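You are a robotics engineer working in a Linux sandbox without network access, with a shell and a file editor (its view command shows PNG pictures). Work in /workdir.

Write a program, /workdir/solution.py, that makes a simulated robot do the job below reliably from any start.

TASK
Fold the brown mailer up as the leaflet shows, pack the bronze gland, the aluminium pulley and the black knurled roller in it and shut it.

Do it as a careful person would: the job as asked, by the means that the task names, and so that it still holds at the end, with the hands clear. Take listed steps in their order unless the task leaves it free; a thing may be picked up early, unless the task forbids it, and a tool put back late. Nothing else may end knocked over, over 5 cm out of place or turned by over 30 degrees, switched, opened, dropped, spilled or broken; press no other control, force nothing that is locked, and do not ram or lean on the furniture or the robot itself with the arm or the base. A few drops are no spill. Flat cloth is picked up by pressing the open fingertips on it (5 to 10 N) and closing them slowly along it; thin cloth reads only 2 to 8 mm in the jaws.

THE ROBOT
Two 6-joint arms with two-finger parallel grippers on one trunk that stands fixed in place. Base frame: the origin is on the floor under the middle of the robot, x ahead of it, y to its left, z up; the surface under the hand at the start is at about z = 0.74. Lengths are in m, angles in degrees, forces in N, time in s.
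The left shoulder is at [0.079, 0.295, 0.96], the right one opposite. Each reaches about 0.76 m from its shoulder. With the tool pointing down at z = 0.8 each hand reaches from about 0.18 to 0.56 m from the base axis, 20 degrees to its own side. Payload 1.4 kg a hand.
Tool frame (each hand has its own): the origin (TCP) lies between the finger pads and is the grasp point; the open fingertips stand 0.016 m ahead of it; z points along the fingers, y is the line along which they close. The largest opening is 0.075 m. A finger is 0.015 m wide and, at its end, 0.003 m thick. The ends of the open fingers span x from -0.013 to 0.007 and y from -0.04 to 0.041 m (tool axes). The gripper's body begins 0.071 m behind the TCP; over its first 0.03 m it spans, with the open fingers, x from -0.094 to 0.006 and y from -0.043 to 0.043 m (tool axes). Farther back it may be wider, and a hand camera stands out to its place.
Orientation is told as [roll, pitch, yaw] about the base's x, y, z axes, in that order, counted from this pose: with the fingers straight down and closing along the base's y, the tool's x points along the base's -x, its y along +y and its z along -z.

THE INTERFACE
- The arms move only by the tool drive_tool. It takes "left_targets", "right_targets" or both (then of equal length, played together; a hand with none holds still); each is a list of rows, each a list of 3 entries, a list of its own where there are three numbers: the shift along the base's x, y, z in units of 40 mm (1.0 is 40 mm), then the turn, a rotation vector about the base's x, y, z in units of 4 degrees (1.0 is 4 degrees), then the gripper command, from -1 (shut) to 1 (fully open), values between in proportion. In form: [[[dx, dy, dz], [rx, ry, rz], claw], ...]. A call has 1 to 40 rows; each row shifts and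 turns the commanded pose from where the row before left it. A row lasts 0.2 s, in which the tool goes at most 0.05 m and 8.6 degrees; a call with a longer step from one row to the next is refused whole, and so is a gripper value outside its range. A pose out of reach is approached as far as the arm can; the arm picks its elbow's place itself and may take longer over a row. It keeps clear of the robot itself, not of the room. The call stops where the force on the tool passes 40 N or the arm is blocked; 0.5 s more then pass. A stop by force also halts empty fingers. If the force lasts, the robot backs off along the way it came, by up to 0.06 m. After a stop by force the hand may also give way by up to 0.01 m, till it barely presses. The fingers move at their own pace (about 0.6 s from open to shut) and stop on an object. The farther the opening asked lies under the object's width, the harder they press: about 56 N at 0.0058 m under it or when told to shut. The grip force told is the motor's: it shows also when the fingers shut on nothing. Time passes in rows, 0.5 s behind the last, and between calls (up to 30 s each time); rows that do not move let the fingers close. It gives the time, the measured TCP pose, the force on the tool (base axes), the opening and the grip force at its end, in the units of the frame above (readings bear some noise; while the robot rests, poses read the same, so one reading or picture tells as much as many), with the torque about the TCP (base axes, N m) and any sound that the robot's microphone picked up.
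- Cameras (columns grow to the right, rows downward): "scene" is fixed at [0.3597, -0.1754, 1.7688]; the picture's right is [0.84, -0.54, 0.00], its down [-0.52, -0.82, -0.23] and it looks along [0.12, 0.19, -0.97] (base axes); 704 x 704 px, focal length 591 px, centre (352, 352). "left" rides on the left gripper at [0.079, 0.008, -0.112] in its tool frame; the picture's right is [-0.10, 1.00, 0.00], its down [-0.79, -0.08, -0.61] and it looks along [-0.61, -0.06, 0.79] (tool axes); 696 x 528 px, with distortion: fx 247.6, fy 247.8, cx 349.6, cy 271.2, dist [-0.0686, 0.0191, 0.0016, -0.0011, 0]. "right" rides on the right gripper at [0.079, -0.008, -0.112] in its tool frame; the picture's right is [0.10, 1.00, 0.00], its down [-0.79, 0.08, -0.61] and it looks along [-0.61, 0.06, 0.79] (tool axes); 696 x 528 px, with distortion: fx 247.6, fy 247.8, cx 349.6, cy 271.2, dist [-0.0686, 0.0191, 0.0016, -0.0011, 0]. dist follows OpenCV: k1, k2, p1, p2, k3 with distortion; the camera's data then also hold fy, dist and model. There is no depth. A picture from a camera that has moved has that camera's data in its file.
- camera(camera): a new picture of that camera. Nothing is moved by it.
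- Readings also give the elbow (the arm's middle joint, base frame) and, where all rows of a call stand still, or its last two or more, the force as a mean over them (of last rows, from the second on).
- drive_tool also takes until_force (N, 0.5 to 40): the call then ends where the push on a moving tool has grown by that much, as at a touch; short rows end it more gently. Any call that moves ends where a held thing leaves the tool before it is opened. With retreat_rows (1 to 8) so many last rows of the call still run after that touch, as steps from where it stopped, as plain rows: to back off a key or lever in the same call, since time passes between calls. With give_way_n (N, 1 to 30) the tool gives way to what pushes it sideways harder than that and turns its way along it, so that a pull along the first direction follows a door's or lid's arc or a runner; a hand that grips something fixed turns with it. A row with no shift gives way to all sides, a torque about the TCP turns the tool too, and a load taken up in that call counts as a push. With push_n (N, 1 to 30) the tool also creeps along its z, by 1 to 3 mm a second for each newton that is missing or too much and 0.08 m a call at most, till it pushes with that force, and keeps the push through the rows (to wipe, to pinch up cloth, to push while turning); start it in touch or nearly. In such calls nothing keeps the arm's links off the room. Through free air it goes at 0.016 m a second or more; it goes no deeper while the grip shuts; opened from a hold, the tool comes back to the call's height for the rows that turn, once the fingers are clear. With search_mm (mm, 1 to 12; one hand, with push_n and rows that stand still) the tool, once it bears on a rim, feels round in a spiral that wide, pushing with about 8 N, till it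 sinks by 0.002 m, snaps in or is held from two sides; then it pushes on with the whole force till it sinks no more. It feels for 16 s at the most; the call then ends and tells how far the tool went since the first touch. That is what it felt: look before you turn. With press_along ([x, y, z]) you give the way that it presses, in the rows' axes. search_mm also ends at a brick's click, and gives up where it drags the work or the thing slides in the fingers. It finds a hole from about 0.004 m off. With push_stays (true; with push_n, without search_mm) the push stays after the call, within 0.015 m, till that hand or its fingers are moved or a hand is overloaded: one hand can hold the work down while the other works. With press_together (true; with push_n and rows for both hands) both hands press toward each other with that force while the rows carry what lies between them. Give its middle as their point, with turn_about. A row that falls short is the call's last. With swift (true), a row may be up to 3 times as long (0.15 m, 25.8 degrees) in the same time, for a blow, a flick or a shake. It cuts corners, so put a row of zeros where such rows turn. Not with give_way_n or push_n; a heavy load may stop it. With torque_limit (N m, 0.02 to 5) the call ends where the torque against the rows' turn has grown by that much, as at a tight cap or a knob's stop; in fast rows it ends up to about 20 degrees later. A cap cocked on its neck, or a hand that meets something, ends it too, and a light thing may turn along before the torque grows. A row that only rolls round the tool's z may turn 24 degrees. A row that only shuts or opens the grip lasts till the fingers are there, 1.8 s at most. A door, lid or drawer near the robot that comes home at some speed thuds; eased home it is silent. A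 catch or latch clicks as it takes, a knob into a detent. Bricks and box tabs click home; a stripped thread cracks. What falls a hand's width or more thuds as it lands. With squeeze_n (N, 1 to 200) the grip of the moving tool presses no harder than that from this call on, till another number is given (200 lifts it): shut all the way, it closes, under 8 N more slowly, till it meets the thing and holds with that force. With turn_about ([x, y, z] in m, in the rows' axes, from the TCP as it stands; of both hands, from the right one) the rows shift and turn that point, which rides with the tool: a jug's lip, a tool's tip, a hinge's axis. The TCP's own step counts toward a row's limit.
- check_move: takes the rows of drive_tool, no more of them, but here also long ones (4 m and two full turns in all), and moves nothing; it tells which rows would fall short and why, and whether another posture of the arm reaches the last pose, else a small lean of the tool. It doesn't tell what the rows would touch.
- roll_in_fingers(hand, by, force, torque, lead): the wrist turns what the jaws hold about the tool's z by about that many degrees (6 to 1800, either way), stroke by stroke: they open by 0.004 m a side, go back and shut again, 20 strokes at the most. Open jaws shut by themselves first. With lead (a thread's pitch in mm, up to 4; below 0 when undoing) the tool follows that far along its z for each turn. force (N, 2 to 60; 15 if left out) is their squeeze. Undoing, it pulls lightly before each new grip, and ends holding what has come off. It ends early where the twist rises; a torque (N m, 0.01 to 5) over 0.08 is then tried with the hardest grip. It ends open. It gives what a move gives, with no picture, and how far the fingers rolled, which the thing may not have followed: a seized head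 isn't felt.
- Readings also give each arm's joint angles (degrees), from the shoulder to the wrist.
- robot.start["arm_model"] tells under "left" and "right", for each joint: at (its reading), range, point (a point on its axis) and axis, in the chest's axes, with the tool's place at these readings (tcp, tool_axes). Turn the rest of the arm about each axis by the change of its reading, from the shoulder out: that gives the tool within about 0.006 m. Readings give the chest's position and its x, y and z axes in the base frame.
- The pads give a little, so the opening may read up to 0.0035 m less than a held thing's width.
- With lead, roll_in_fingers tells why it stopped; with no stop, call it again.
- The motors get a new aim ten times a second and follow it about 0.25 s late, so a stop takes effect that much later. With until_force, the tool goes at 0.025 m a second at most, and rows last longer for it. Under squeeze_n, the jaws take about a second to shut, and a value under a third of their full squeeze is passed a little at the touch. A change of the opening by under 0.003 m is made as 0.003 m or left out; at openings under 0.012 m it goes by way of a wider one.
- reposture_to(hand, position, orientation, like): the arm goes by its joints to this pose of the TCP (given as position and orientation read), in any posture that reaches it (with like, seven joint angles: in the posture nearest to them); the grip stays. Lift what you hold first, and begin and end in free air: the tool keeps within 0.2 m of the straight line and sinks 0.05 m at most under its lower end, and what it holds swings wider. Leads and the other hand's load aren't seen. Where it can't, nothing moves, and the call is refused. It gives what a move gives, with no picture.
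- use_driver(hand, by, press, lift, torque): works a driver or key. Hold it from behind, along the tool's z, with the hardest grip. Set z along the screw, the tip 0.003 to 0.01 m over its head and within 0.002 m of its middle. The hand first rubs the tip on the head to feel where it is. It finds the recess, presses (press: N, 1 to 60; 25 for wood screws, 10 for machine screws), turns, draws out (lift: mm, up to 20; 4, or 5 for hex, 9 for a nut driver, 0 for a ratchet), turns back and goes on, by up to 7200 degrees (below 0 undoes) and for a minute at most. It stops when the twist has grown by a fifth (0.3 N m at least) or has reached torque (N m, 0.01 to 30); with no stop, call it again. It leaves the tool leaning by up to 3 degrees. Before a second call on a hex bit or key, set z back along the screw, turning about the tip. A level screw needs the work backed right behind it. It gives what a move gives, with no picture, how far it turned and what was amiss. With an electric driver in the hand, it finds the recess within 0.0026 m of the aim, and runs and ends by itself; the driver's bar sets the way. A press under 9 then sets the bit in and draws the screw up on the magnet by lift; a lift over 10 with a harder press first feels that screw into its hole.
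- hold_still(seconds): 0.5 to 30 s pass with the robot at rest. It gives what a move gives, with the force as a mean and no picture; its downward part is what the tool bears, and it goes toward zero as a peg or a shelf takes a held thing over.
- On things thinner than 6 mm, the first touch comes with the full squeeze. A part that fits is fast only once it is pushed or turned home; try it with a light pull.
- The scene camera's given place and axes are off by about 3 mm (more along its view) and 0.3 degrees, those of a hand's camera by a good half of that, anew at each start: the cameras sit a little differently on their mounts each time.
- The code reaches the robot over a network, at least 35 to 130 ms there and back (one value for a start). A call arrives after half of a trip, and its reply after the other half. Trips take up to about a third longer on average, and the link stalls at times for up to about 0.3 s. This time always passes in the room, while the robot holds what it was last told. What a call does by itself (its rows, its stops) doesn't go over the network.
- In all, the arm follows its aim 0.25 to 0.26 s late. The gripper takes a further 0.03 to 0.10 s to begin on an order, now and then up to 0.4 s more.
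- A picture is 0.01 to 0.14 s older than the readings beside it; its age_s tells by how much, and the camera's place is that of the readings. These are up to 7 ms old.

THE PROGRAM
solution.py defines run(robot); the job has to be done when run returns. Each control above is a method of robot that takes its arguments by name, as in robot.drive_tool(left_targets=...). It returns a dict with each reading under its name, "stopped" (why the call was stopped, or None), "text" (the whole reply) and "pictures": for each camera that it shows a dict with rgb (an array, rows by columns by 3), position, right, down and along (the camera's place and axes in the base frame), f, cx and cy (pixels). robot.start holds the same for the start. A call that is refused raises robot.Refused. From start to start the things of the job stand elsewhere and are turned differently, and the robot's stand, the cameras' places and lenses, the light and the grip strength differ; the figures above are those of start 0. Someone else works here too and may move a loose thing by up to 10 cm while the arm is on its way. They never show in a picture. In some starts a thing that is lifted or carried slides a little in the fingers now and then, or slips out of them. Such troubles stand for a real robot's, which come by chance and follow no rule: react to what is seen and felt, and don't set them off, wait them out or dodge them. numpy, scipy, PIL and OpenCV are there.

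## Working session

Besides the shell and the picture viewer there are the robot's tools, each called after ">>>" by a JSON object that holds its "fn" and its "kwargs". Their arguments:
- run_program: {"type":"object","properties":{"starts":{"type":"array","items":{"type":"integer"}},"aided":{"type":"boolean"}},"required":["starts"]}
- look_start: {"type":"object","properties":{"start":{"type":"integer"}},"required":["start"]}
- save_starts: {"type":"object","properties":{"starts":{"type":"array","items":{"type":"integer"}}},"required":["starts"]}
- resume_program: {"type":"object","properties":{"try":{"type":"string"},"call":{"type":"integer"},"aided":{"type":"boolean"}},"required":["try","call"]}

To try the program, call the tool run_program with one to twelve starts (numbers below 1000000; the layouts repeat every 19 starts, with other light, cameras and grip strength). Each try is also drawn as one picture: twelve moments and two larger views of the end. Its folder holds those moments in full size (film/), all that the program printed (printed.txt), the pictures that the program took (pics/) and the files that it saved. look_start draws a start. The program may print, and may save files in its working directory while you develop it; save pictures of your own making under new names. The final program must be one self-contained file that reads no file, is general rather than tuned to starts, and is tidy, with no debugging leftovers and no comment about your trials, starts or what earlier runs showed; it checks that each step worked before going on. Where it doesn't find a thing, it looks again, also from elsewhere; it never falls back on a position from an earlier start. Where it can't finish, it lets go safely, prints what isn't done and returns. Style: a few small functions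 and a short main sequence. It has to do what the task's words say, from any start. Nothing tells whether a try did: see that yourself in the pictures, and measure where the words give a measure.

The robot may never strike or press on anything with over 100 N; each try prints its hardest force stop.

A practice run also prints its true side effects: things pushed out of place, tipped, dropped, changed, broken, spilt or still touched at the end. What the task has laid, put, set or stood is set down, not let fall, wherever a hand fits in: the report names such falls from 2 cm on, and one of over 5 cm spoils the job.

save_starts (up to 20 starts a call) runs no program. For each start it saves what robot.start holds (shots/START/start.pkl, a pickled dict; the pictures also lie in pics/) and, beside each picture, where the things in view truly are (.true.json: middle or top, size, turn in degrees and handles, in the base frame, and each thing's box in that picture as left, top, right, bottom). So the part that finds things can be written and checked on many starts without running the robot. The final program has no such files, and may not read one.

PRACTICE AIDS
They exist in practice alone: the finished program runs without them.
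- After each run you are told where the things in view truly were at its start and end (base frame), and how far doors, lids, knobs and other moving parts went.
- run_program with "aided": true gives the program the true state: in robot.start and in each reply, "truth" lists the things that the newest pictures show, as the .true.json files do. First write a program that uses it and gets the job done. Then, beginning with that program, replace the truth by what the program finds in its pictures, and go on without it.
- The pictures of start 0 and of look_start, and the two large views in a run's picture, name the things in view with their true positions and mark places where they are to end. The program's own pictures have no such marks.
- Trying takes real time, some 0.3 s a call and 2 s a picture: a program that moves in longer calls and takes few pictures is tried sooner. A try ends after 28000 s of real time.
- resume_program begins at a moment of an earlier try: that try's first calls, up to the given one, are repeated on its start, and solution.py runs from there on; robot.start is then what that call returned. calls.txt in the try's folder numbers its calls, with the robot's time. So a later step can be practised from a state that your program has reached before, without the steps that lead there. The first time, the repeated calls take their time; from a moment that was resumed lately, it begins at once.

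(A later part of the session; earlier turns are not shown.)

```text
truly, parts that move: brown mailer right wall top turns from 90 (shut) to 0 (open) degrees: 0 at the start, -0.3 to 98.9 on the way, 90.3 at the end; brown mailer right outer wall turns from 90 (shut) to 0 (open) degrees: -0 at the start, -0 to 90.5 on the way, 89.6 at the end; brown mailer right inner wall turns from 90 (shut) to 0 (open) degrees: 0 at the start, 0 to 110.9 on the way, 89.1 at the end; brown mailer right front ear turns from 90 (shut) to 0 (open) degrees: -0 at the start, -12.5 to 162.4 on the way, 89.5 at the end; brown mailer right back ear turns from 90 (shut) to 0 (open) degrees: 0 at the start, -76.7 to 170.6 on the way, 89.9 at the end; brown mailer front wall turns from 90 (shut) to 0 (open) degrees: 0 at the start, 0 to 141 on the way, 89.8 at the end; brown mailer back wall turns from 90 (shut) to 0 (open) degrees: -0 at the start, -0 to 161.9 on the way, 89.7 at the end; brown mailer right lid wing turns from 90 (shut) to 0 (open) degrees: 0 at the start, 0 to 0 on the way, -0 at the end
Stopped because the finger did not get under the side wall. Not done: roll in the left wall; pack the bronze gland; pack the aluminium pulley; pack the black knurled roller; fold the flap and the wings; shut the lid

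start 303: the program ran to its end; ended at 870 s after 617 calls; force stops 0; side effects: none; picture: runs/110_start303/film.png
truly, at the start (base frame, m): brown mailer middle [0.282, 0.126, 0.741], turned -102.0 degrees; bronze gland middle [0.497, 0.301, 0.748], turned -161.0 degrees; brown mailer inside top [0.286, 0.125, 0.743], turned -102.0 degrees; aluminium pulley middle [0.446, 0.465, 0.748], turned -178.0 degrees; black knurled roller middle [0.455, -0.143, 0.748], turned -60.0 degrees; brown mailer right outer wall middle [0.254, -0.002, 0.741], turned to -0.0 degrees (shut 90.0, open 0.0); brown mailer right wall top middle [0.246, -0.038, 0.741], turned to 0.0 degrees (shut 90.0, open 0.0); brown mailer right inner wall middle [0.238, -0.073, 0.741], turned to 0.0 degrees (shut 90.0, open 0.0); brown mailer right back ear middle [0.34, -0.008, 0.741], turned to 0.0 degrees (shut 90.0, open 0.0); brown mailer right front ear middle [0.173, 0.029, 0.741], turned to -0.0 degrees (shut 90.0, open 0.0); brown mailer right lid wing middle [0.427, -0.019, 0.741], turned to 0.0 degrees (shut 90.0, open 0.0); brown mailer back wall middle [0.367, 0.108, 0.741], turned to -0.0 degrees (shut 90.0, open 0.0); brown mailer left outer wall middle [0.31, 0.255, 0.741], turned to -0.0 degrees (shut 90.0, open 0.0); brown mailer left wall top middle [0.318, 0.29, 0.741], turned to 0.0 degrees (shut 90.0, open 0.0); brown mailer left inner wall middle [0.326, 0.325, 0.741], turned to 0.0 degrees (shut 90.0, open 0.0); brown mailer left front ear middle [0.224, 0.261, 0.741], turned to -0.0 degrees (shut 90.0, open 0.0)
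truly, at the end (base frame, m): brown mailer middle [0.41, 0.005, 0.741], turned -91.0 degrees; brown mailer left wall top middle [0.411, 0.1, 0.808], turned to 80.4 degrees (shut 90.0, open 0.0); brown mailer left outer wall middle [0.411, 0.103, 0.775], turned to 89.7 degrees (shut 90.0, open 0.0); brown mailer right wall top middle [0.409, -0.091, 0.808], turned to 89.6 degrees (shut 90.0, open 0.0); brown mailer left inner wall middle [0.411, 0.096, 0.776], turned to 98.9 degrees (shut 90.0, open 0.0); brown mailer right outer wall middle [0.409, -0.094, 0.775], turned to 89.6 degrees (shut 90.0, open 0.0); brown mailer right inner wall middle [0.409, -0.087, 0.775], turned to 89.8 degrees (shut 90.0, open 0.0); brown mailer right lid wing middle [0.41, -0.077, 0.781], turned to 103.3 degrees (shut 90.0, open 0.0); brown mailer lid middle [0.41, 0.005, 0.805], turned to 91.4 degrees (shut 90.0, open 0.0); brown mailer front wall middle [0.355, 0.005, 0.774], turned to 89.2 degrees (shut 90.0, open 0.0); brown mailer tuck flap middle [0.358, 0.005, 0.773], turned to 88.2 degrees (shut 90.0, open 0.0); brown mailer back wall middle [0.463, 0.004, 0.775], turned to 91.2 degrees (shut 90.0, open 0.0)
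truly, parts that move: brown mailer right outer wall turns from 90 (shut) to 0 (open) degrees: -0 at the start, -0 to 90.5 on the way, 89.6 at the end; brown mailer right wall top turns from 90 (shut) to 0 (open) degrees: 0 at the start, -0.3 to 98.7 on the way, 89.6 at the end; brown mailer right inner wall turns from 90 (shut) to 0 (open) degrees: 0 at the start, 0 to 111.1 on the way, 89.8 at the end; brown mailer right back ear turns from 90 (shut) to 0 (open) degrees: 0 at the start, -48.5 to 165.9 on the way, 89.5 at the end; brown mailer right front ear turns from 90 (shut) to 0 (open) degrees: -0 at the start, -1.4 to 162.4 on the way, 89.5 at the end; brown mailer right lid wing turns from 90 (shut) to 0 (open) degrees: 0 at the start, 0 to 172 on the way, 103.3 at the end; brown mailer back wall turns from 90 (shut) to 0 (open) degrees: -0 at the start, -0 to 153.6 on the way, 91.2 at the end; brown mailer left outer wall turns from 90 (shut) to 0 (open) degrees: -0 at the start, -0 to 90.5 on the way, 89.7 at the end
The mailer is folded, packed and shut.

start 304: the program ran to its end; ended at 1145 s after 747 calls; force stops 0; side effects: none; picture: runs/110_start304/film.png
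truly, at the start (base frame, m): brown mailer middle [0.438, 0.074, 0.741], turned -60.0 degrees; bronze gland middle [0.469, 0.304, 0.748], turned 146.0 degrees; brown mailer inside top [0.442, 0.076, 0.743], turned -60.0 degrees; aluminium pulley middle [0.77, 0.261, 0.748], turned 176.0 degrees; black knurled roller middle [0.632, -0.307, 0.748], turned 83.0 degrees; brown mailer left inner wall middle [0.336, 0.25, 0.741], turned to 0.0 degrees (shut 90.0, open 0.0); brown mailer left wall top middle [0.354, 0.22, 0.741], turned to 0.0 degrees (shut 90.0, open 0.0); brown mailer left outer wall middle [0.372, 0.188, 0.741], turned to -0.0 degrees (shut 90.0, open 0.0); brown mailer left front ear middle [0.305, 0.134, 0.741], turned to -0.0 degrees (shut 90.0, open 0.0); brown mailer right front ear middle [0.423, -0.072, 0.741], turned to -0.0 degrees (shut 90.0, open 0.0); brown mailer front wall middle [0.363, 0.031, 0.741], turned to 0.0 degrees (shut 90.0, open 0.0); brown mailer left back ear middle [0.453, 0.22, 0.741], turned to 0.0 degrees (shut 90.0, open 0.0); brown mailer right outer wall middle [0.504, -0.04, 0.741], turned to -0.0 degrees (shut 90.0, open 0.0); brown mailer right wall top middle [0.522, -0.071, 0.741], turned to 0.0 degrees (shut 90.0, open 0.0); brown mailer right inner wall middle [0.54, -0.102, 0.741], turned to 0.0 degrees (shut 90.0, open 0.0); brown mailer left lid wing middle [0.532, 0.257, 0.741], turned to 0.0 degrees (shut 90.0, open 0.0)
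truly, at the end (base frame, m): brown mailer middle [0.401, 0.014, 0.741], turned -89.0 degrees; brown mailer left wall top middle [0.4, 0.109, 0.808], turned to 80.6 degrees (shut 90.0, open 0.0); brown mailer left outer wall middle [0.4, 0.112, 0.775], turned to 89.7 degrees (shut 90.0, open 0.0); brown mailer left inner wall middle [0.401, 0.105, 0.776], turned to 98.7 degrees (shut 90.0, open 0.0); brown mailer right wall top middle [0.402, -0.081, 0.808], turned to 88.2 degrees (shut 90.0, open 0.0); brown mailer left lid wing middle [0.401, 0.095, 0.783], turned to 105.1 degrees (shut 90.0, open 0.0); brown mailer right outer wall middle [0.402, -0.085, 0.775], turned to 89.6 degrees (shut 90.0, open 0.0); brown mailer right inner wall middle [0.402, -0.077, 0.775], turned to 91.2 degrees (shut 90.0, open 0.0); brown mailer right lid wing middle [0.403, -0.067, 0.783], turned to 103.2 degrees (shut 90.0, open 0.0); brown mailer lid middle [0.402, 0.014, 0.806], turned to 90.1 degrees (shut 90.0, open 0.0); brown mailer tuck flap middle [0.35, 0.013, 0.776], turned to 89.6 degrees (shut 90.0, open 0.0); brown mailer front wall middle [0.347, 0.013, 0.774], turned to 89.2 degrees (shut 90.0, open 0.0); brown mailer back wall middle [0.455, 0.014, 0.775], turned to 91.1 degrees (shut 90.0, open 0.0)
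truly, parts that move: brown mailer left inner wall turns from 90 (shut) to 0 (open) degrees: 0 at the start, -0.3 to 110.2 on the way, 98.7 at the end; brown mailer left wall top turns from 90 (shut) to 0 (open) degrees: 0 at the start, -0.2 to 98.6 on the way, 80.6 at the end; brown mailer left outer wall turns from 90 (shut) to 0 (open) degrees: -0 at the start, -0 to 90.6 on the way, 89.7 at the end; brown mailer left front ear turns from 90 (shut) to 0 (open) degrees: -0 at the start, -12.1 to 165.7 on the way, 89.5 at the end; brown mailer right front ear turns from 90 (shut) to 0 (open) degrees: -0 at the start, -12.1 to 168.5 on the way, 89.5 at the end; brown mailer front wall turns from 90 (shut) to 0 (open) degrees: 0 at the start, 0 to 140.8 on the way, 89.2 at the end; brown mailer left back ear turns from 90 (shut) to 0 (open) degrees: 0 at the start, -70.1 to 172 on the way, 89.5 at the end; brown mailer right outer wall turns from 90 (shut) to 0 (open) degrees: -0 at the start, -0 to 90.5 on the way, 89.6 at the end
The mailer is folded, packed and shut.

start 305: the program ran to its end; ended at 1000 s after 685 calls; force stops 0; side effects: none; picture: runs/110_start305/film.png
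truly, at the start (base frame, m): brown mailer middle [0.4, -0.045, 0.741], turned -100.0 degrees; bronze gland middle [0.366, 0.366, 0.748], turned -113.0 degrees; brown mailer inside top [0.404, -0.046, 0.743], turned -100.0 degrees; aluminium pulley middle [0.541, 0.176, 0.748], turned -103.0 degrees; black knurled roller middle [0.541, -0.247, 0.748], turned -36.0 degrees; brown mailer right outer wall middle [0.378, -0.175, 0.741], turned to -0.0 degrees (shut 90.0, open 0.0); brown mailer right wall top middle [0.372, -0.211, 0.741], turned to 0.0 degrees (shut 90.0, open 0.0); brown mailer left front ear middle [0.335, 0.086, 0.741], turned to -0.0 degrees (shut 90.0, open 0.0); brown mailer right front ear middle [0.296, -0.148, 0.741], turned to -0.0 degrees (shut 90.0, open 0.0); brown mailer right inner wall middle [0.367, -0.246, 0.741], turned to 0.0 degrees (shut 90.0, open 0.0); brown mailer right back ear middle [0.465, -0.177, 0.741], turned to 0.0 degrees (shut 90.0, open 0.0); brown mailer left wall top middle [0.428, 0.12, 0.741], turned to 0.0 degrees (shut 90.0, open 0.0); brown mailer left outer wall middle [0.422, 0.084, 0.741], turned to -0.0 degrees (shut 90.0, open 0.0); brown mailer left inner wall middle [0.434, 0.155, 0.741], turned to 0.0 degrees (shut 90.0, open 0.0); brown mailer front wall middle [0.315, -0.031, 0.741], turned to 0.0 degrees (shut 90.0, open 0.0); brown mailer back wall middle [0.486, -0.06, 0.741], turned to -0.0 degrees (shut 90.0, open 0.0)
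truly, at the end (base frame, m): brown mailer middle [0.414, -0.013, 0.741], turned -91.0 degrees; brown mailer right wall top middle [0.413, -0.108, 0.808], turned to 89.8 degrees (shut 90.0, open 0.0); brown mailer left wall top middle [0.415, 0.082, 0.808], turned to 80.0 degrees (shut 90.0, open 0.0); brown mailer right outer wall middle [0.413, -0.111, 0.775], turned to 89.6 degrees (shut 90.0, open 0.0); brown mailer left outer wall middle [0.415, 0.086, 0.775], turned to 89.7 degrees (shut 90.0, open 0.0); brown mailer right inner wall middle [0.413, -0.104, 0.775], turned to 89.6 degrees (shut 90.0, open 0.0); brown mailer left inner wall middle [0.415, 0.079, 0.776], turned to 99.2 degrees (shut 90.0, open 0.0); brown mailer right lid wing middle [0.414, -0.094, 0.783], turned to 103.3 degrees (shut 90.0, open 0.0); brown mailer left lid wing middle [0.415, 0.068, 0.783], turned to 105.2 degrees (shut 90.0, open 0.0); brown mailer lid middle [0.414, -0.013, 0.806], turned to 90.2 degrees (shut 90.0, open 0.0); brown mailer tuck flap middle [0.362, -0.012, 0.776], turned to 89.5 degrees (shut 90.0, open 0.0); brown mailer front wall middle [0.359, -0.012, 0.774], turned to 89.2 degrees (shut 90.0, open 0.0); brown mailer back wall middle [0.467, -0.013, 0.775], turned to 91.1 degrees (shut 90.0, open 0.0)
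truly, parts that move: brown mailer right outer wall turns from 90 (shut) to 0 (open) degrees: -0 at the start, -0 to 90.5 on the way, 89.6 at the end; brown mailer right wall top turns from 90 (shut) to 0 (open) degrees: 0 at the start, -0.3 to 98.1 on the way, 89.8 at the end; brown mailer left front ear turns from 90 (shut) to 0 (open) degrees: -0 at the start, -13.9 to 165.3 on the way, 89.7 at the end; brown mailer right front ear turns from 90 (shut) to 0 (open) degrees: -0 at the start, -13.9 to 160.9 on the way, 89.5 at the end; brown mailer right inner wall turns from 90 (shut) to 0 (open) degrees: 0 at the start, 0 to 111.2 on the way, 89.6 at the end; brown mailer right back ear turns from 90 (shut) to 0 (open) degrees: 0 at the start, -70.9 to 169.6 on the way, 89.5 at the end; brown mailer left wall top turns from 90 (shut) to 0 (open) degrees: 0 at the start, 0 to 98.2 on the way, 80 at the end; brown mailer left outer wall turns from 90 (shut) to 0 (open) degrees: -0 at the start, -0 to 90.5 on the way, 89.7 at the end
The mailer is folded, packed and shut.

start 306: the program ran to its end; ended at 887 s after 628 calls; force stops 0; side effects: none; picture: runs/110_start306/film.png
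truly, at the start (base frame, m): brown mailer middle [0.456, 0.146, 0.741], turned -171.0 degrees; bronze gland middle [0.443, 0.372, 0.748], turned 109.0 degrees; brown mailer inside top [0.456, 0.142, 0.743], turned -171.0 degrees; aluminium pulley middle [0.562, 0.32, 0.748], turned 95.0 degrees; black knurled roller middle [0.416, -0.259, 0.748], turned 106.0 degrees; brown mailer right front ear middle [0.325, 0.211, 0.741], turned to -0.0 degrees (shut 90.0, open 0.0); brown mailer right lid wing middle [0.373, -0.042, 0.741], turned to 0.0 degrees (shut 90.0, open 0.0); brown mailer right back ear middle [0.352, 0.042, 0.741], turned to 0.0 degrees (shut 90.0, open 0.0); brown mailer right inner wall middle [0.255, 0.113, 0.741], turned to -0.0 degrees (shut 90.0, open 0.0); brown mailer right wall top middle [0.29, 0.119, 0.741], turned to -0.0 degrees (shut 90.0, open 0.0); brown mailer right outer wall middle [0.326, 0.125, 0.741], turned to -0.0 degrees (shut 90.0, open 0.0); brown mailer front wall middle [0.442, 0.231, 0.741], turned to 0.0 degrees (shut 90.0, open 0.0); brown mailer lid middle [0.483, -0.025, 0.741], turned to -0.0 degrees (shut 90.0, open 0.0); brown mailer back wall middle [0.469, 0.06, 0.741], turned to -0.0 degrees (shut 90.0, open 0.0); brown mailer tuck flap middle [0.496, -0.105, 0.741], turned to -0.0 degrees (shut 90.0, open 0.0); brown mailer left front ear middle [0.559, 0.249, 0.741], turned to -0.0 degrees (shut 90.0, open 0.0)
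truly, at the end (base frame, m): brown mailer middle [0.404, -0.002, 0.741], turned -91.0 degrees; brown mailer right wall top middle [0.403, -0.098, 0.808], turned to 90.1 degrees (shut 90.0, open 0.0); brown mailer left wall top middle [0.405, 0.093, 0.808], turned to 80.2 degrees (shut 90.0, open 0.0); brown mailer right outer wall middle [0.403, -0.101, 0.775], turned to 89.6 degrees (shut 90.0, open 0.0); brown mailer left outer wall middle [0.405, 0.096, 0.775], turned to 89.7 degrees (shut 90.0, open 0.0); brown mailer left inner wall middle [0.405, 0.089, 0.776], turned to 99.1 degrees (shut 90.0, open 0.0); brown mailer right inner wall middle [0.403, -0.094, 0.775], turned to 89.3 degrees (shut 90.0, open 0.0); brown mailer right lid wing middle [0.404, -0.084, 0.781], turned to 103.3 degrees (shut 90.0, open 0.0); brown mailer lid middle [0.404, -0.002, 0.805], turned to 91.4 degrees (shut 90.0, open 0.0); brown mailer front wall middle [0.35, -0.002, 0.774], turned to 89.2 degrees (shut 90.0, open 0.0); brown mailer tuck flap middle [0.353, -0.002, 0.773], turned to 88.2 degrees (shut 90.0, open 0.0); brown mailer back wall middle [0.457, -0.003, 0.775], turned to 91.2 degrees (shut 90.0, open 0.0)
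truly, parts that move: brown mailer right front ear turns from 90 (shut) to 0 (open) degrees: -0 at the start, -7.4 to 163.1 on the way, 89.5 at the end; brown mailer right lid wing turns from 90 (shut) to 0 (open) degrees: 0 at the start, 0 to 172 on the way, 103.3 at the end; brown mailer right back ear turns from 90 (shut) to 0 (open) degrees: 0 at the start, -54.7 to 166.2 on the way, 89.5 at the end; brown mailer right inner wall turns from 90 (shut) to 0 (open) degrees: -0 at the start, -0 to 108.2 on the way, 89.3 at the end; brown mailer right wall top turns from 90 (shut) to 0 (open) degrees: -0 at the start, -0.3 to 98.7 on the way, 90.1 at the end; brown mailer right outer wall turns from 90 (shut) to 0 (open) degrees: -0 at the start, -0 to 90.5 on the way, 89.6 at the end; brown mailer front wall turns from 90 (shut) to 0 (open) degrees: 0 at the start, 0 to 138.6 on the way, 89.2 at the end; brown mailer lid turns from 90 (shut) to 0 (open) degrees: -0 at the start, -2.8 to 91.4 on the way, 91.4 at the end
The mailer is folded, packed and shut.

start 307: the program ran to its end; ended at 916 s after 645 calls; force stops 0; side effects: none; picture: runs/110_start307/film.png
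truly, at the start (base frame, m): brown mailer middle [0.432, -0.168, 0.741], turned -40.0 degrees; bronze gland middle [0.375, 0.171, 0.748], turned -133.0 degrees; brown mailer inside top [0.435, -0.165, 0.743], turned -40.0 degrees; aluminium pulley middle [0.547, 0.244, 0.748], turned 97.0 degrees; black knurled roller middle [0.476, -0.385, 0.748], turned 9.0 degrees; brown mailer front wall middle [0.377, -0.235, 0.741], turned to 0.0 degrees (shut 90.0, open 0.0); brown mailer left front ear middle [0.286, -0.158, 0.741], turned to -0.0 degrees (shut 90.0, open 0.0); brown mailer left outer wall middle [0.331, -0.084, 0.741], turned to -0.0 degrees (shut 90.0, open 0.0); brown mailer right front ear middle [0.469, -0.31, 0.741], turned to -0.0 degrees (shut 90.0, open 0.0); brown mailer back wall middle [0.488, -0.101, 0.741], turned to -0.0 degrees (shut 90.0, open 0.0); brown mailer left wall top middle [0.303, -0.061, 0.741], turned to 0.0 degrees (shut 90.0, open 0.0); brown mailer right outer wall middle [0.533, -0.252, 0.741], turned to -0.0 degrees (shut 90.0, open 0.0); brown mailer left back ear middle [0.396, -0.026, 0.741], turned to 0.0 degrees (shut 90.0, open 0.0); brown mailer left inner wall middle [0.276, -0.038, 0.741], turned to 0.0 degrees (shut 90.0, open 0.0); brown mailer right wall top middle [0.561, -0.276, 0.741], turned to 0.0 degrees (shut 90.0, open 0.0); brown mailer right back ear middle [0.578, -0.179, 0.741], turned to 0.0 degrees (shut 90.0, open 0.0)
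truly, at the end (base frame, m): brown mailer left wall top middle [0.407, 0.101, 0.808], turned to 80.0 degrees (shut 90.0, open 0.0); brown mailer right wall top middle [0.407, -0.09, 0.808], turned to 89.5 degrees (shut 90.0, open 0.0); brown mailer left outer wall middle [0.407, 0.104, 0.775], turned to 89.7 degrees (shut 90.0, open 0.0); brown mailer right outer wall middle [0.407, -0.093, 0.775], turned to 89.6 degrees (shut 90.0, open 0.0); brown mailer left inner wall middle [0.407, 0.097, 0.776], turned to 99.3 degrees (shut 90.0, open 0.0); brown mailer right inner wall middle [0.407, -0.086, 0.775], turned to 89.9 degrees (shut 90.0, open 0.0); brown mailer right lid wing middle [0.409, -0.076, 0.781], turned to 103.3 degrees (shut 90.0, open 0.0); brown mailer lid middle [0.408, 0.006, 0.805], turned to 91.4 degrees (shut 90.0, open 0.0); brown mailer front wall middle [0.353, 0.006, 0.774], turned to 89.2 degrees (shut 90.0, open 0.0); brown mailer tuck flap middle [0.356, 0.006, 0.773], turned to 88.2 degrees (shut 90.0, open 0.0); brown mailer back wall middle [0.461, 0.006, 0.775], turned to 91.1 degrees (shut 90.0, open 0.0)
truly, parts that move: brown mailer front wall turns from 90 (shut) to 0 (open) degrees: 0 at the start, 0 to 139.7 on the way, 89.2 at the end; brown mailer left front ear turns from 90 (shut) to 0 (open) degrees: -0 at the start, -9.8 to 164.5 on the way, 89.5 at the end; brown mailer left outer wall turns from 90 (shut) to 0 (open) degrees: -0 at the start, -0 to 90.5 on the way, 89.7 at the end; brown mailer right front ear turns from 90 (shut) to 0 (open) degrees: -0 at the start, -9.8 to 164.3 on the way, 89.5 at the end; brown mailer back wall turns from 90 (shut) to 0 (open) degrees: -0 at the start, -0 to 155.2 on the way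, 91.1 at the end; brown mailer left wall top turns from 90 (shut) to 0 (open) degrees: 0 at the start, 0 to 98.8 on the way, 80 at the end; brown mailer right outer wall turns from 90 (shut) to 0 (open) degrees: -0 at the start, -0 to 90.5 on the way, 89.6 at the end; brown mailer left back ear turns from 90 (shut) to 0 (open) degrees: 0 at the start, -54.3 to 169.5 on the way, 89.5 at the end
The mailer is folded, packed and shut.

start 308: the program ran to its end; ended at 892 s after 633 calls; force stops 0; side effects: none; picture: runs/110_start308/film.png
truly, at the start (base frame, m): brown mailer middle [0.5, -0.004, 0.741], turned 35.0 degrees; bronze gland middle [0.38, 0.416, 0.748], turned 142.0 degrees; brown mailer inside top [0.497, 0.0, 0.743], turned 35.0 degrees; aluminium pulley middle [0.486, 0.318, 0.748], turned -1.0 degrees; black knurled roller middle [0.382, -0.178, 0.748], turned -124.0 degrees; brown mailer left back ear middle [0.353, -0.001, 0.741], turned to 0.0 degrees (shut 90.0, open 0.0); brown mailer left inner wall middle [0.332, -0.12, 0.741], turned to 0.0 degrees (shut 90.0, open 0.0); brown mailer left wall top middle [0.362, -0.099, 0.741], turned to 0.0 degrees (shut 90.0, open 0.0); brown mailer left lid wing middle [0.31, 0.075, 0.741], turned to 0.0 degrees (shut 90.0, open 0.0); brown mailer left outer wall middle [0.391, -0.079, 0.741], turned to -0.0 degrees (shut 90.0, open 0.0); brown mailer back wall middle [0.45, 0.068, 0.741], turned to -0.0 degrees (shut 90.0, open 0.0); brown mailer left front ear middle [0.451, -0.142, 0.741], turned to -0.0 degrees (shut 90.0, open 0.0); brown mailer lid middle [0.401, 0.138, 0.741], turned to -0.0 degrees (shut 90.0, open 0.0); brown mailer tuck flap middle [0.355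, 0.205, 0.741], turned to -0.0 degrees (shut 90.0, open 0.0); brown mailer front wall middle [0.549, -0.075, 0.741], turned to 0.0 degrees (shut 90.0, open 0.0); brown mailer right lid wing middle [0.493, 0.201, 0.741], turned to 0.0 degrees (shut 90.0, open 0.0)
truly, at the end (base frame, m): brown mailer middle [0.392, -0.007, 0.741], turned -88.0 degrees; brown mailer left wall top middle [0.388, 0.088, 0.808], turned to 81.4 degrees (shut 90.0, open 0.0); brown mailer right wall top middle [0.395, -0.103, 0.808], turned to 89.7 degrees (shut 90.0, open 0.0); brown mailer left outer wall middle [0.388, 0.091, 0.775], turned to 89.6 degrees (shut 90.0, open 0.0); brown mailer right outer wall middle [0.395, -0.106, 0.775], turned to 89.6 degrees (shut 90.0, open 0.0); brown mailer left inner wall middle [0.388, 0.084, 0.776], turned to 97.9 degrees (shut 90.0, open 0.0); brown mailer right inner wall middle [0.395, -0.099, 0.775], turned to 89.7 degrees (shut 90.0, open 0.0); brown mailer right lid wing middle [0.396, -0.089, 0.781], turned to 103.2 degrees (shut 90.0, open 0.0); brown mailer lid middle [0.392, -0.007, 0.805], turned to 91.4 degrees (shut 90.0, open 0.0); brown mailer front wall middle [0.337, -0.009, 0.774], turned to 89.2 degrees (shut 90.0, open 0.0); brown mailer tuck flap middle [0.34, -0.009, 0.773], turned to 88.3 degrees (shut 90.0, open 0.0); brown mailer back wall middle [0.445, -0.005, 0.775], turned to 91.1 degrees (shut 90.0, open 0.0)
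truly, parts that move: brown mailer left back ear turns from 90 (shut) to 0 (open) degrees: 0 at the start, -70.5 to 172 on the way, 89.5 at the end; brown mailer left inner wall turns from 90 (shut) to 0 (open) degrees: 0 at the start, 0 to 101.4 on the way, 97.9 at the end; brown mailer left wall top turns from 90 (shut) to 0 (open) degrees: 0 at the start, -0.1 to 98.8 on the way, 81.4 at the end; brown mailer left lid wing turns from 90 (shut) to 0 (open) degrees: 0 at the start, -3.5 to 172 on the way, 103.1 at the end; brown mailer left outer wall turns from 90 (shut) to 0 (open) degrees: -0 at the start, -0 to 90.5 on the way, 89.6 at the end; brown mailer back wall turns from 90 (shut) to 0 (open) degrees: -0 at the start, -0 to 160 on the way, 91.1 at the end; brown mailer left front ear turns from 90 (shut) to 0 (open) degrees: -0 at the start, -5.3 to 168.1 on the way, 89.5 at the end; brown mailer lid turns from 90 (shut) to 0 (open) degrees: -0 at the start, -4.9 to 91.4 on the way, 91.4 at the end
The mailer is folded, packed and shut.

start 309: the program ran to its end; ended at 995 s after 652 calls; force stops 0; side effects: none; picture: runs/110_start309/film.png
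truly, at the start (base frame, m): brown mailer middle [0.394, 0.085, 0.741], turned -47.0 degrees; bronze gland middle [0.487, 0.342, 0.748], turned -77.0 degrees; brown mailer inside top [0.397, 0.087, 0.743], turned -47.0 degrees; aluminium pulley middle [0.339, 0.38, 0.748], turned 89.0 degrees; black knurled roller middle [0.581, -0.125, 0.748], turned 164.0 degrees; brown mailer left inner wall middle [0.254, 0.233, 0.741], turned to 0.0 degrees (shut 90.0, open 0.0); brown mailer left wall top middle [0.279, 0.207, 0.741], turned to 0.0 degrees (shut 90.0, open 0.0); brown mailer front wall middle [0.331, 0.025, 0.741], turned to 0.0 degrees (shut 90.0, open 0.0); brown mailer left outer wall middle [0.304, 0.18, 0.741], turned to -0.0 degrees (shut 90.0, open 0.0); brown mailer left back ear middle [0.375, 0.23, 0.741], turned to 0.0 degrees (shut 90.0, open 0.0); brown mailer left front ear middle [0.25, 0.112, 0.741], turned to -0.0 degrees (shut 90.0, open 0.0); brown mailer right front ear middle [0.413, -0.061, 0.741], turned to -0.0 degrees (shut 90.0, open 0.0); brown mailer left lid wing middle [0.443, 0.284, 0.741], turned to 0.0 degrees (shut 90.0, open 0.0); brown mailer back wall middle [0.458, 0.144, 0.741], turned to -0.0 degrees (shut 90.0, open 0.0); brown mailer right outer wall middle [0.484, -0.011, 0.741], turned to -0.0 degrees (shut 90.0, open 0.0); brown mailer lid middle [0.52, 0.203, 0.741], turned to -0.0 degrees (shut 90.0, open 0.0)
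truly, at the end (base frame, m): brown mailer left wall top middle [0.418, 0.098, 0.808], turned to 80.4 degrees (shut 90.0, open 0.0); brown mailer right wall top middle [0.423, -0.092, 0.808], turned to 89.3 degrees (shut 90.0, open 0.0); brown mailer left outer wall middle [0.418, 0.102, 0.775], turned to 89.7 degrees (shut 90.0, open 0.0); brown mailer left inner wall middle [0.418, 0.095, 0.776], turned to 98.9 degrees (shut 90.0, open 0.0); brown mailer right outer wall middle [0.423, -0.095, 0.775], turned to 89.6 degrees (shut 90.0, open 0.0); brown mailer left lid wing middle [0.419, 0.084, 0.783], turned to 105.6 degrees (shut 90.0, open 0.0); brown mailer right inner wall middle [0.423, -0.088, 0.775], turned to 90.1 degrees (shut 90.0, open 0.0); brown mailer right lid wing middle [0.423, -0.078, 0.782], turned to 103.3 degrees (shut 90.0, open 0.0); brown mailer lid middle [0.421, 0.003, 0.806], turned to 90.3 degrees (shut 90.0, open 0.0); brown mailer tuck flap middle [0.369, 0.002, 0.775], turned to 89.3 degrees (shut 90.0, open 0.0); brown mailer front wall middle [0.366, 0.002, 0.774], turned to 89.2 degrees (shut 90.0, open 0.0); brown mailer back wall middle [0.474, 0.005, 0.775], turned to 91.1 degrees (shut 90.0, open 0.0); leaflet middle [0.749, 0.081, 0.873], turned -88.0 degrees
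truly, parts that move: brown mailer left inner wall turns from 90 (shut) to 0 (open) degrees: 0 at the start, -0.3 to 110.8 on the way, 98.9 at the end; brown mailer left wall top turns from 90 (shut) to 0 (open) degrees: 0 at the start, -0.2 to 98.7 on the way, 80.4 at the end; brown mailer front wall turns from 90 (shut) to 0 (open) degrees: 0 at the start, 0 to 140.8 on the way, 89.2 at the end; brown mailer left outer wall turns from 90 (shut) to 0 (open) degrees: -0 at the start, -0 to 90.5 on the way, 89.7 at the end; brown mailer left back ear turns from 90 (shut) to 0 (open) degrees: 0 at the start, -70.6 to 172 on the way, 89.5 at the end; brown mailer left front ear turns from 90 (shut) to 0 (open) degrees: -0 at the start, -12 to 162.5 on the way, 89.5 at the end; brown mailer right front ear turns from 90 (shut) to 0 (open) degrees: -0 at the start, -12 to 163.3 on the way, 89.5 at the end; brown mailer left lid wing turns from 90 (shut) to 0 (open) degrees: 0 at the start, -3.2 to 172 on the way, 105.6 at the end
The mailer is folded, packed and shut.
```

```bash
cd /workdir && cp -r src src_bak_c16 && cp solution.py solution_run110.py && ls runs/110_start300 runs/110_start300/film && ls runs/110_start300/pics | tail -12 && cat runs/110_start302/printed.txt | tail -20
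```

```text
runs/110_start300:
calls.txt
film
film.png
pics
printed.txt
solution.py

runs/110_start300/film:
00_0s.png
01_78s.png
02_216s.png
03_308s.png
04_416s.png
05_569s.png
06_638s.png
07_729s.png
08_807s.png
09_869s.png
10_967s.png
11_989s.png
726_scene.json
726_scene.png
727_left.json
727_left.png
728_right.json
728_right.png
734_scene.json
734_scene.png
735_left.json
735_left.png
736_right.json
736_right.png
Stopped because the finger did not get under the side wall. Not done: roll in the left wall; pack the bronze gland; pack the aluminium pulley; pack the black knurled roller; fold the flap and the wings; shut the lid
```

```bash
cd /workdir; wc -l src/*.py
```

```text
  202 src/a_geometry.py
   81 src/b2_room.py
  217 src/b_vision.py
  142 src/c_arms.py
  157 src/d_rig.py
  266 src/e_prepare.py
  425 src/f_fold.py
  206 src/g_shut.py
   58 src/h_main.py
   83 src/z_dev.py
 1837 total
```

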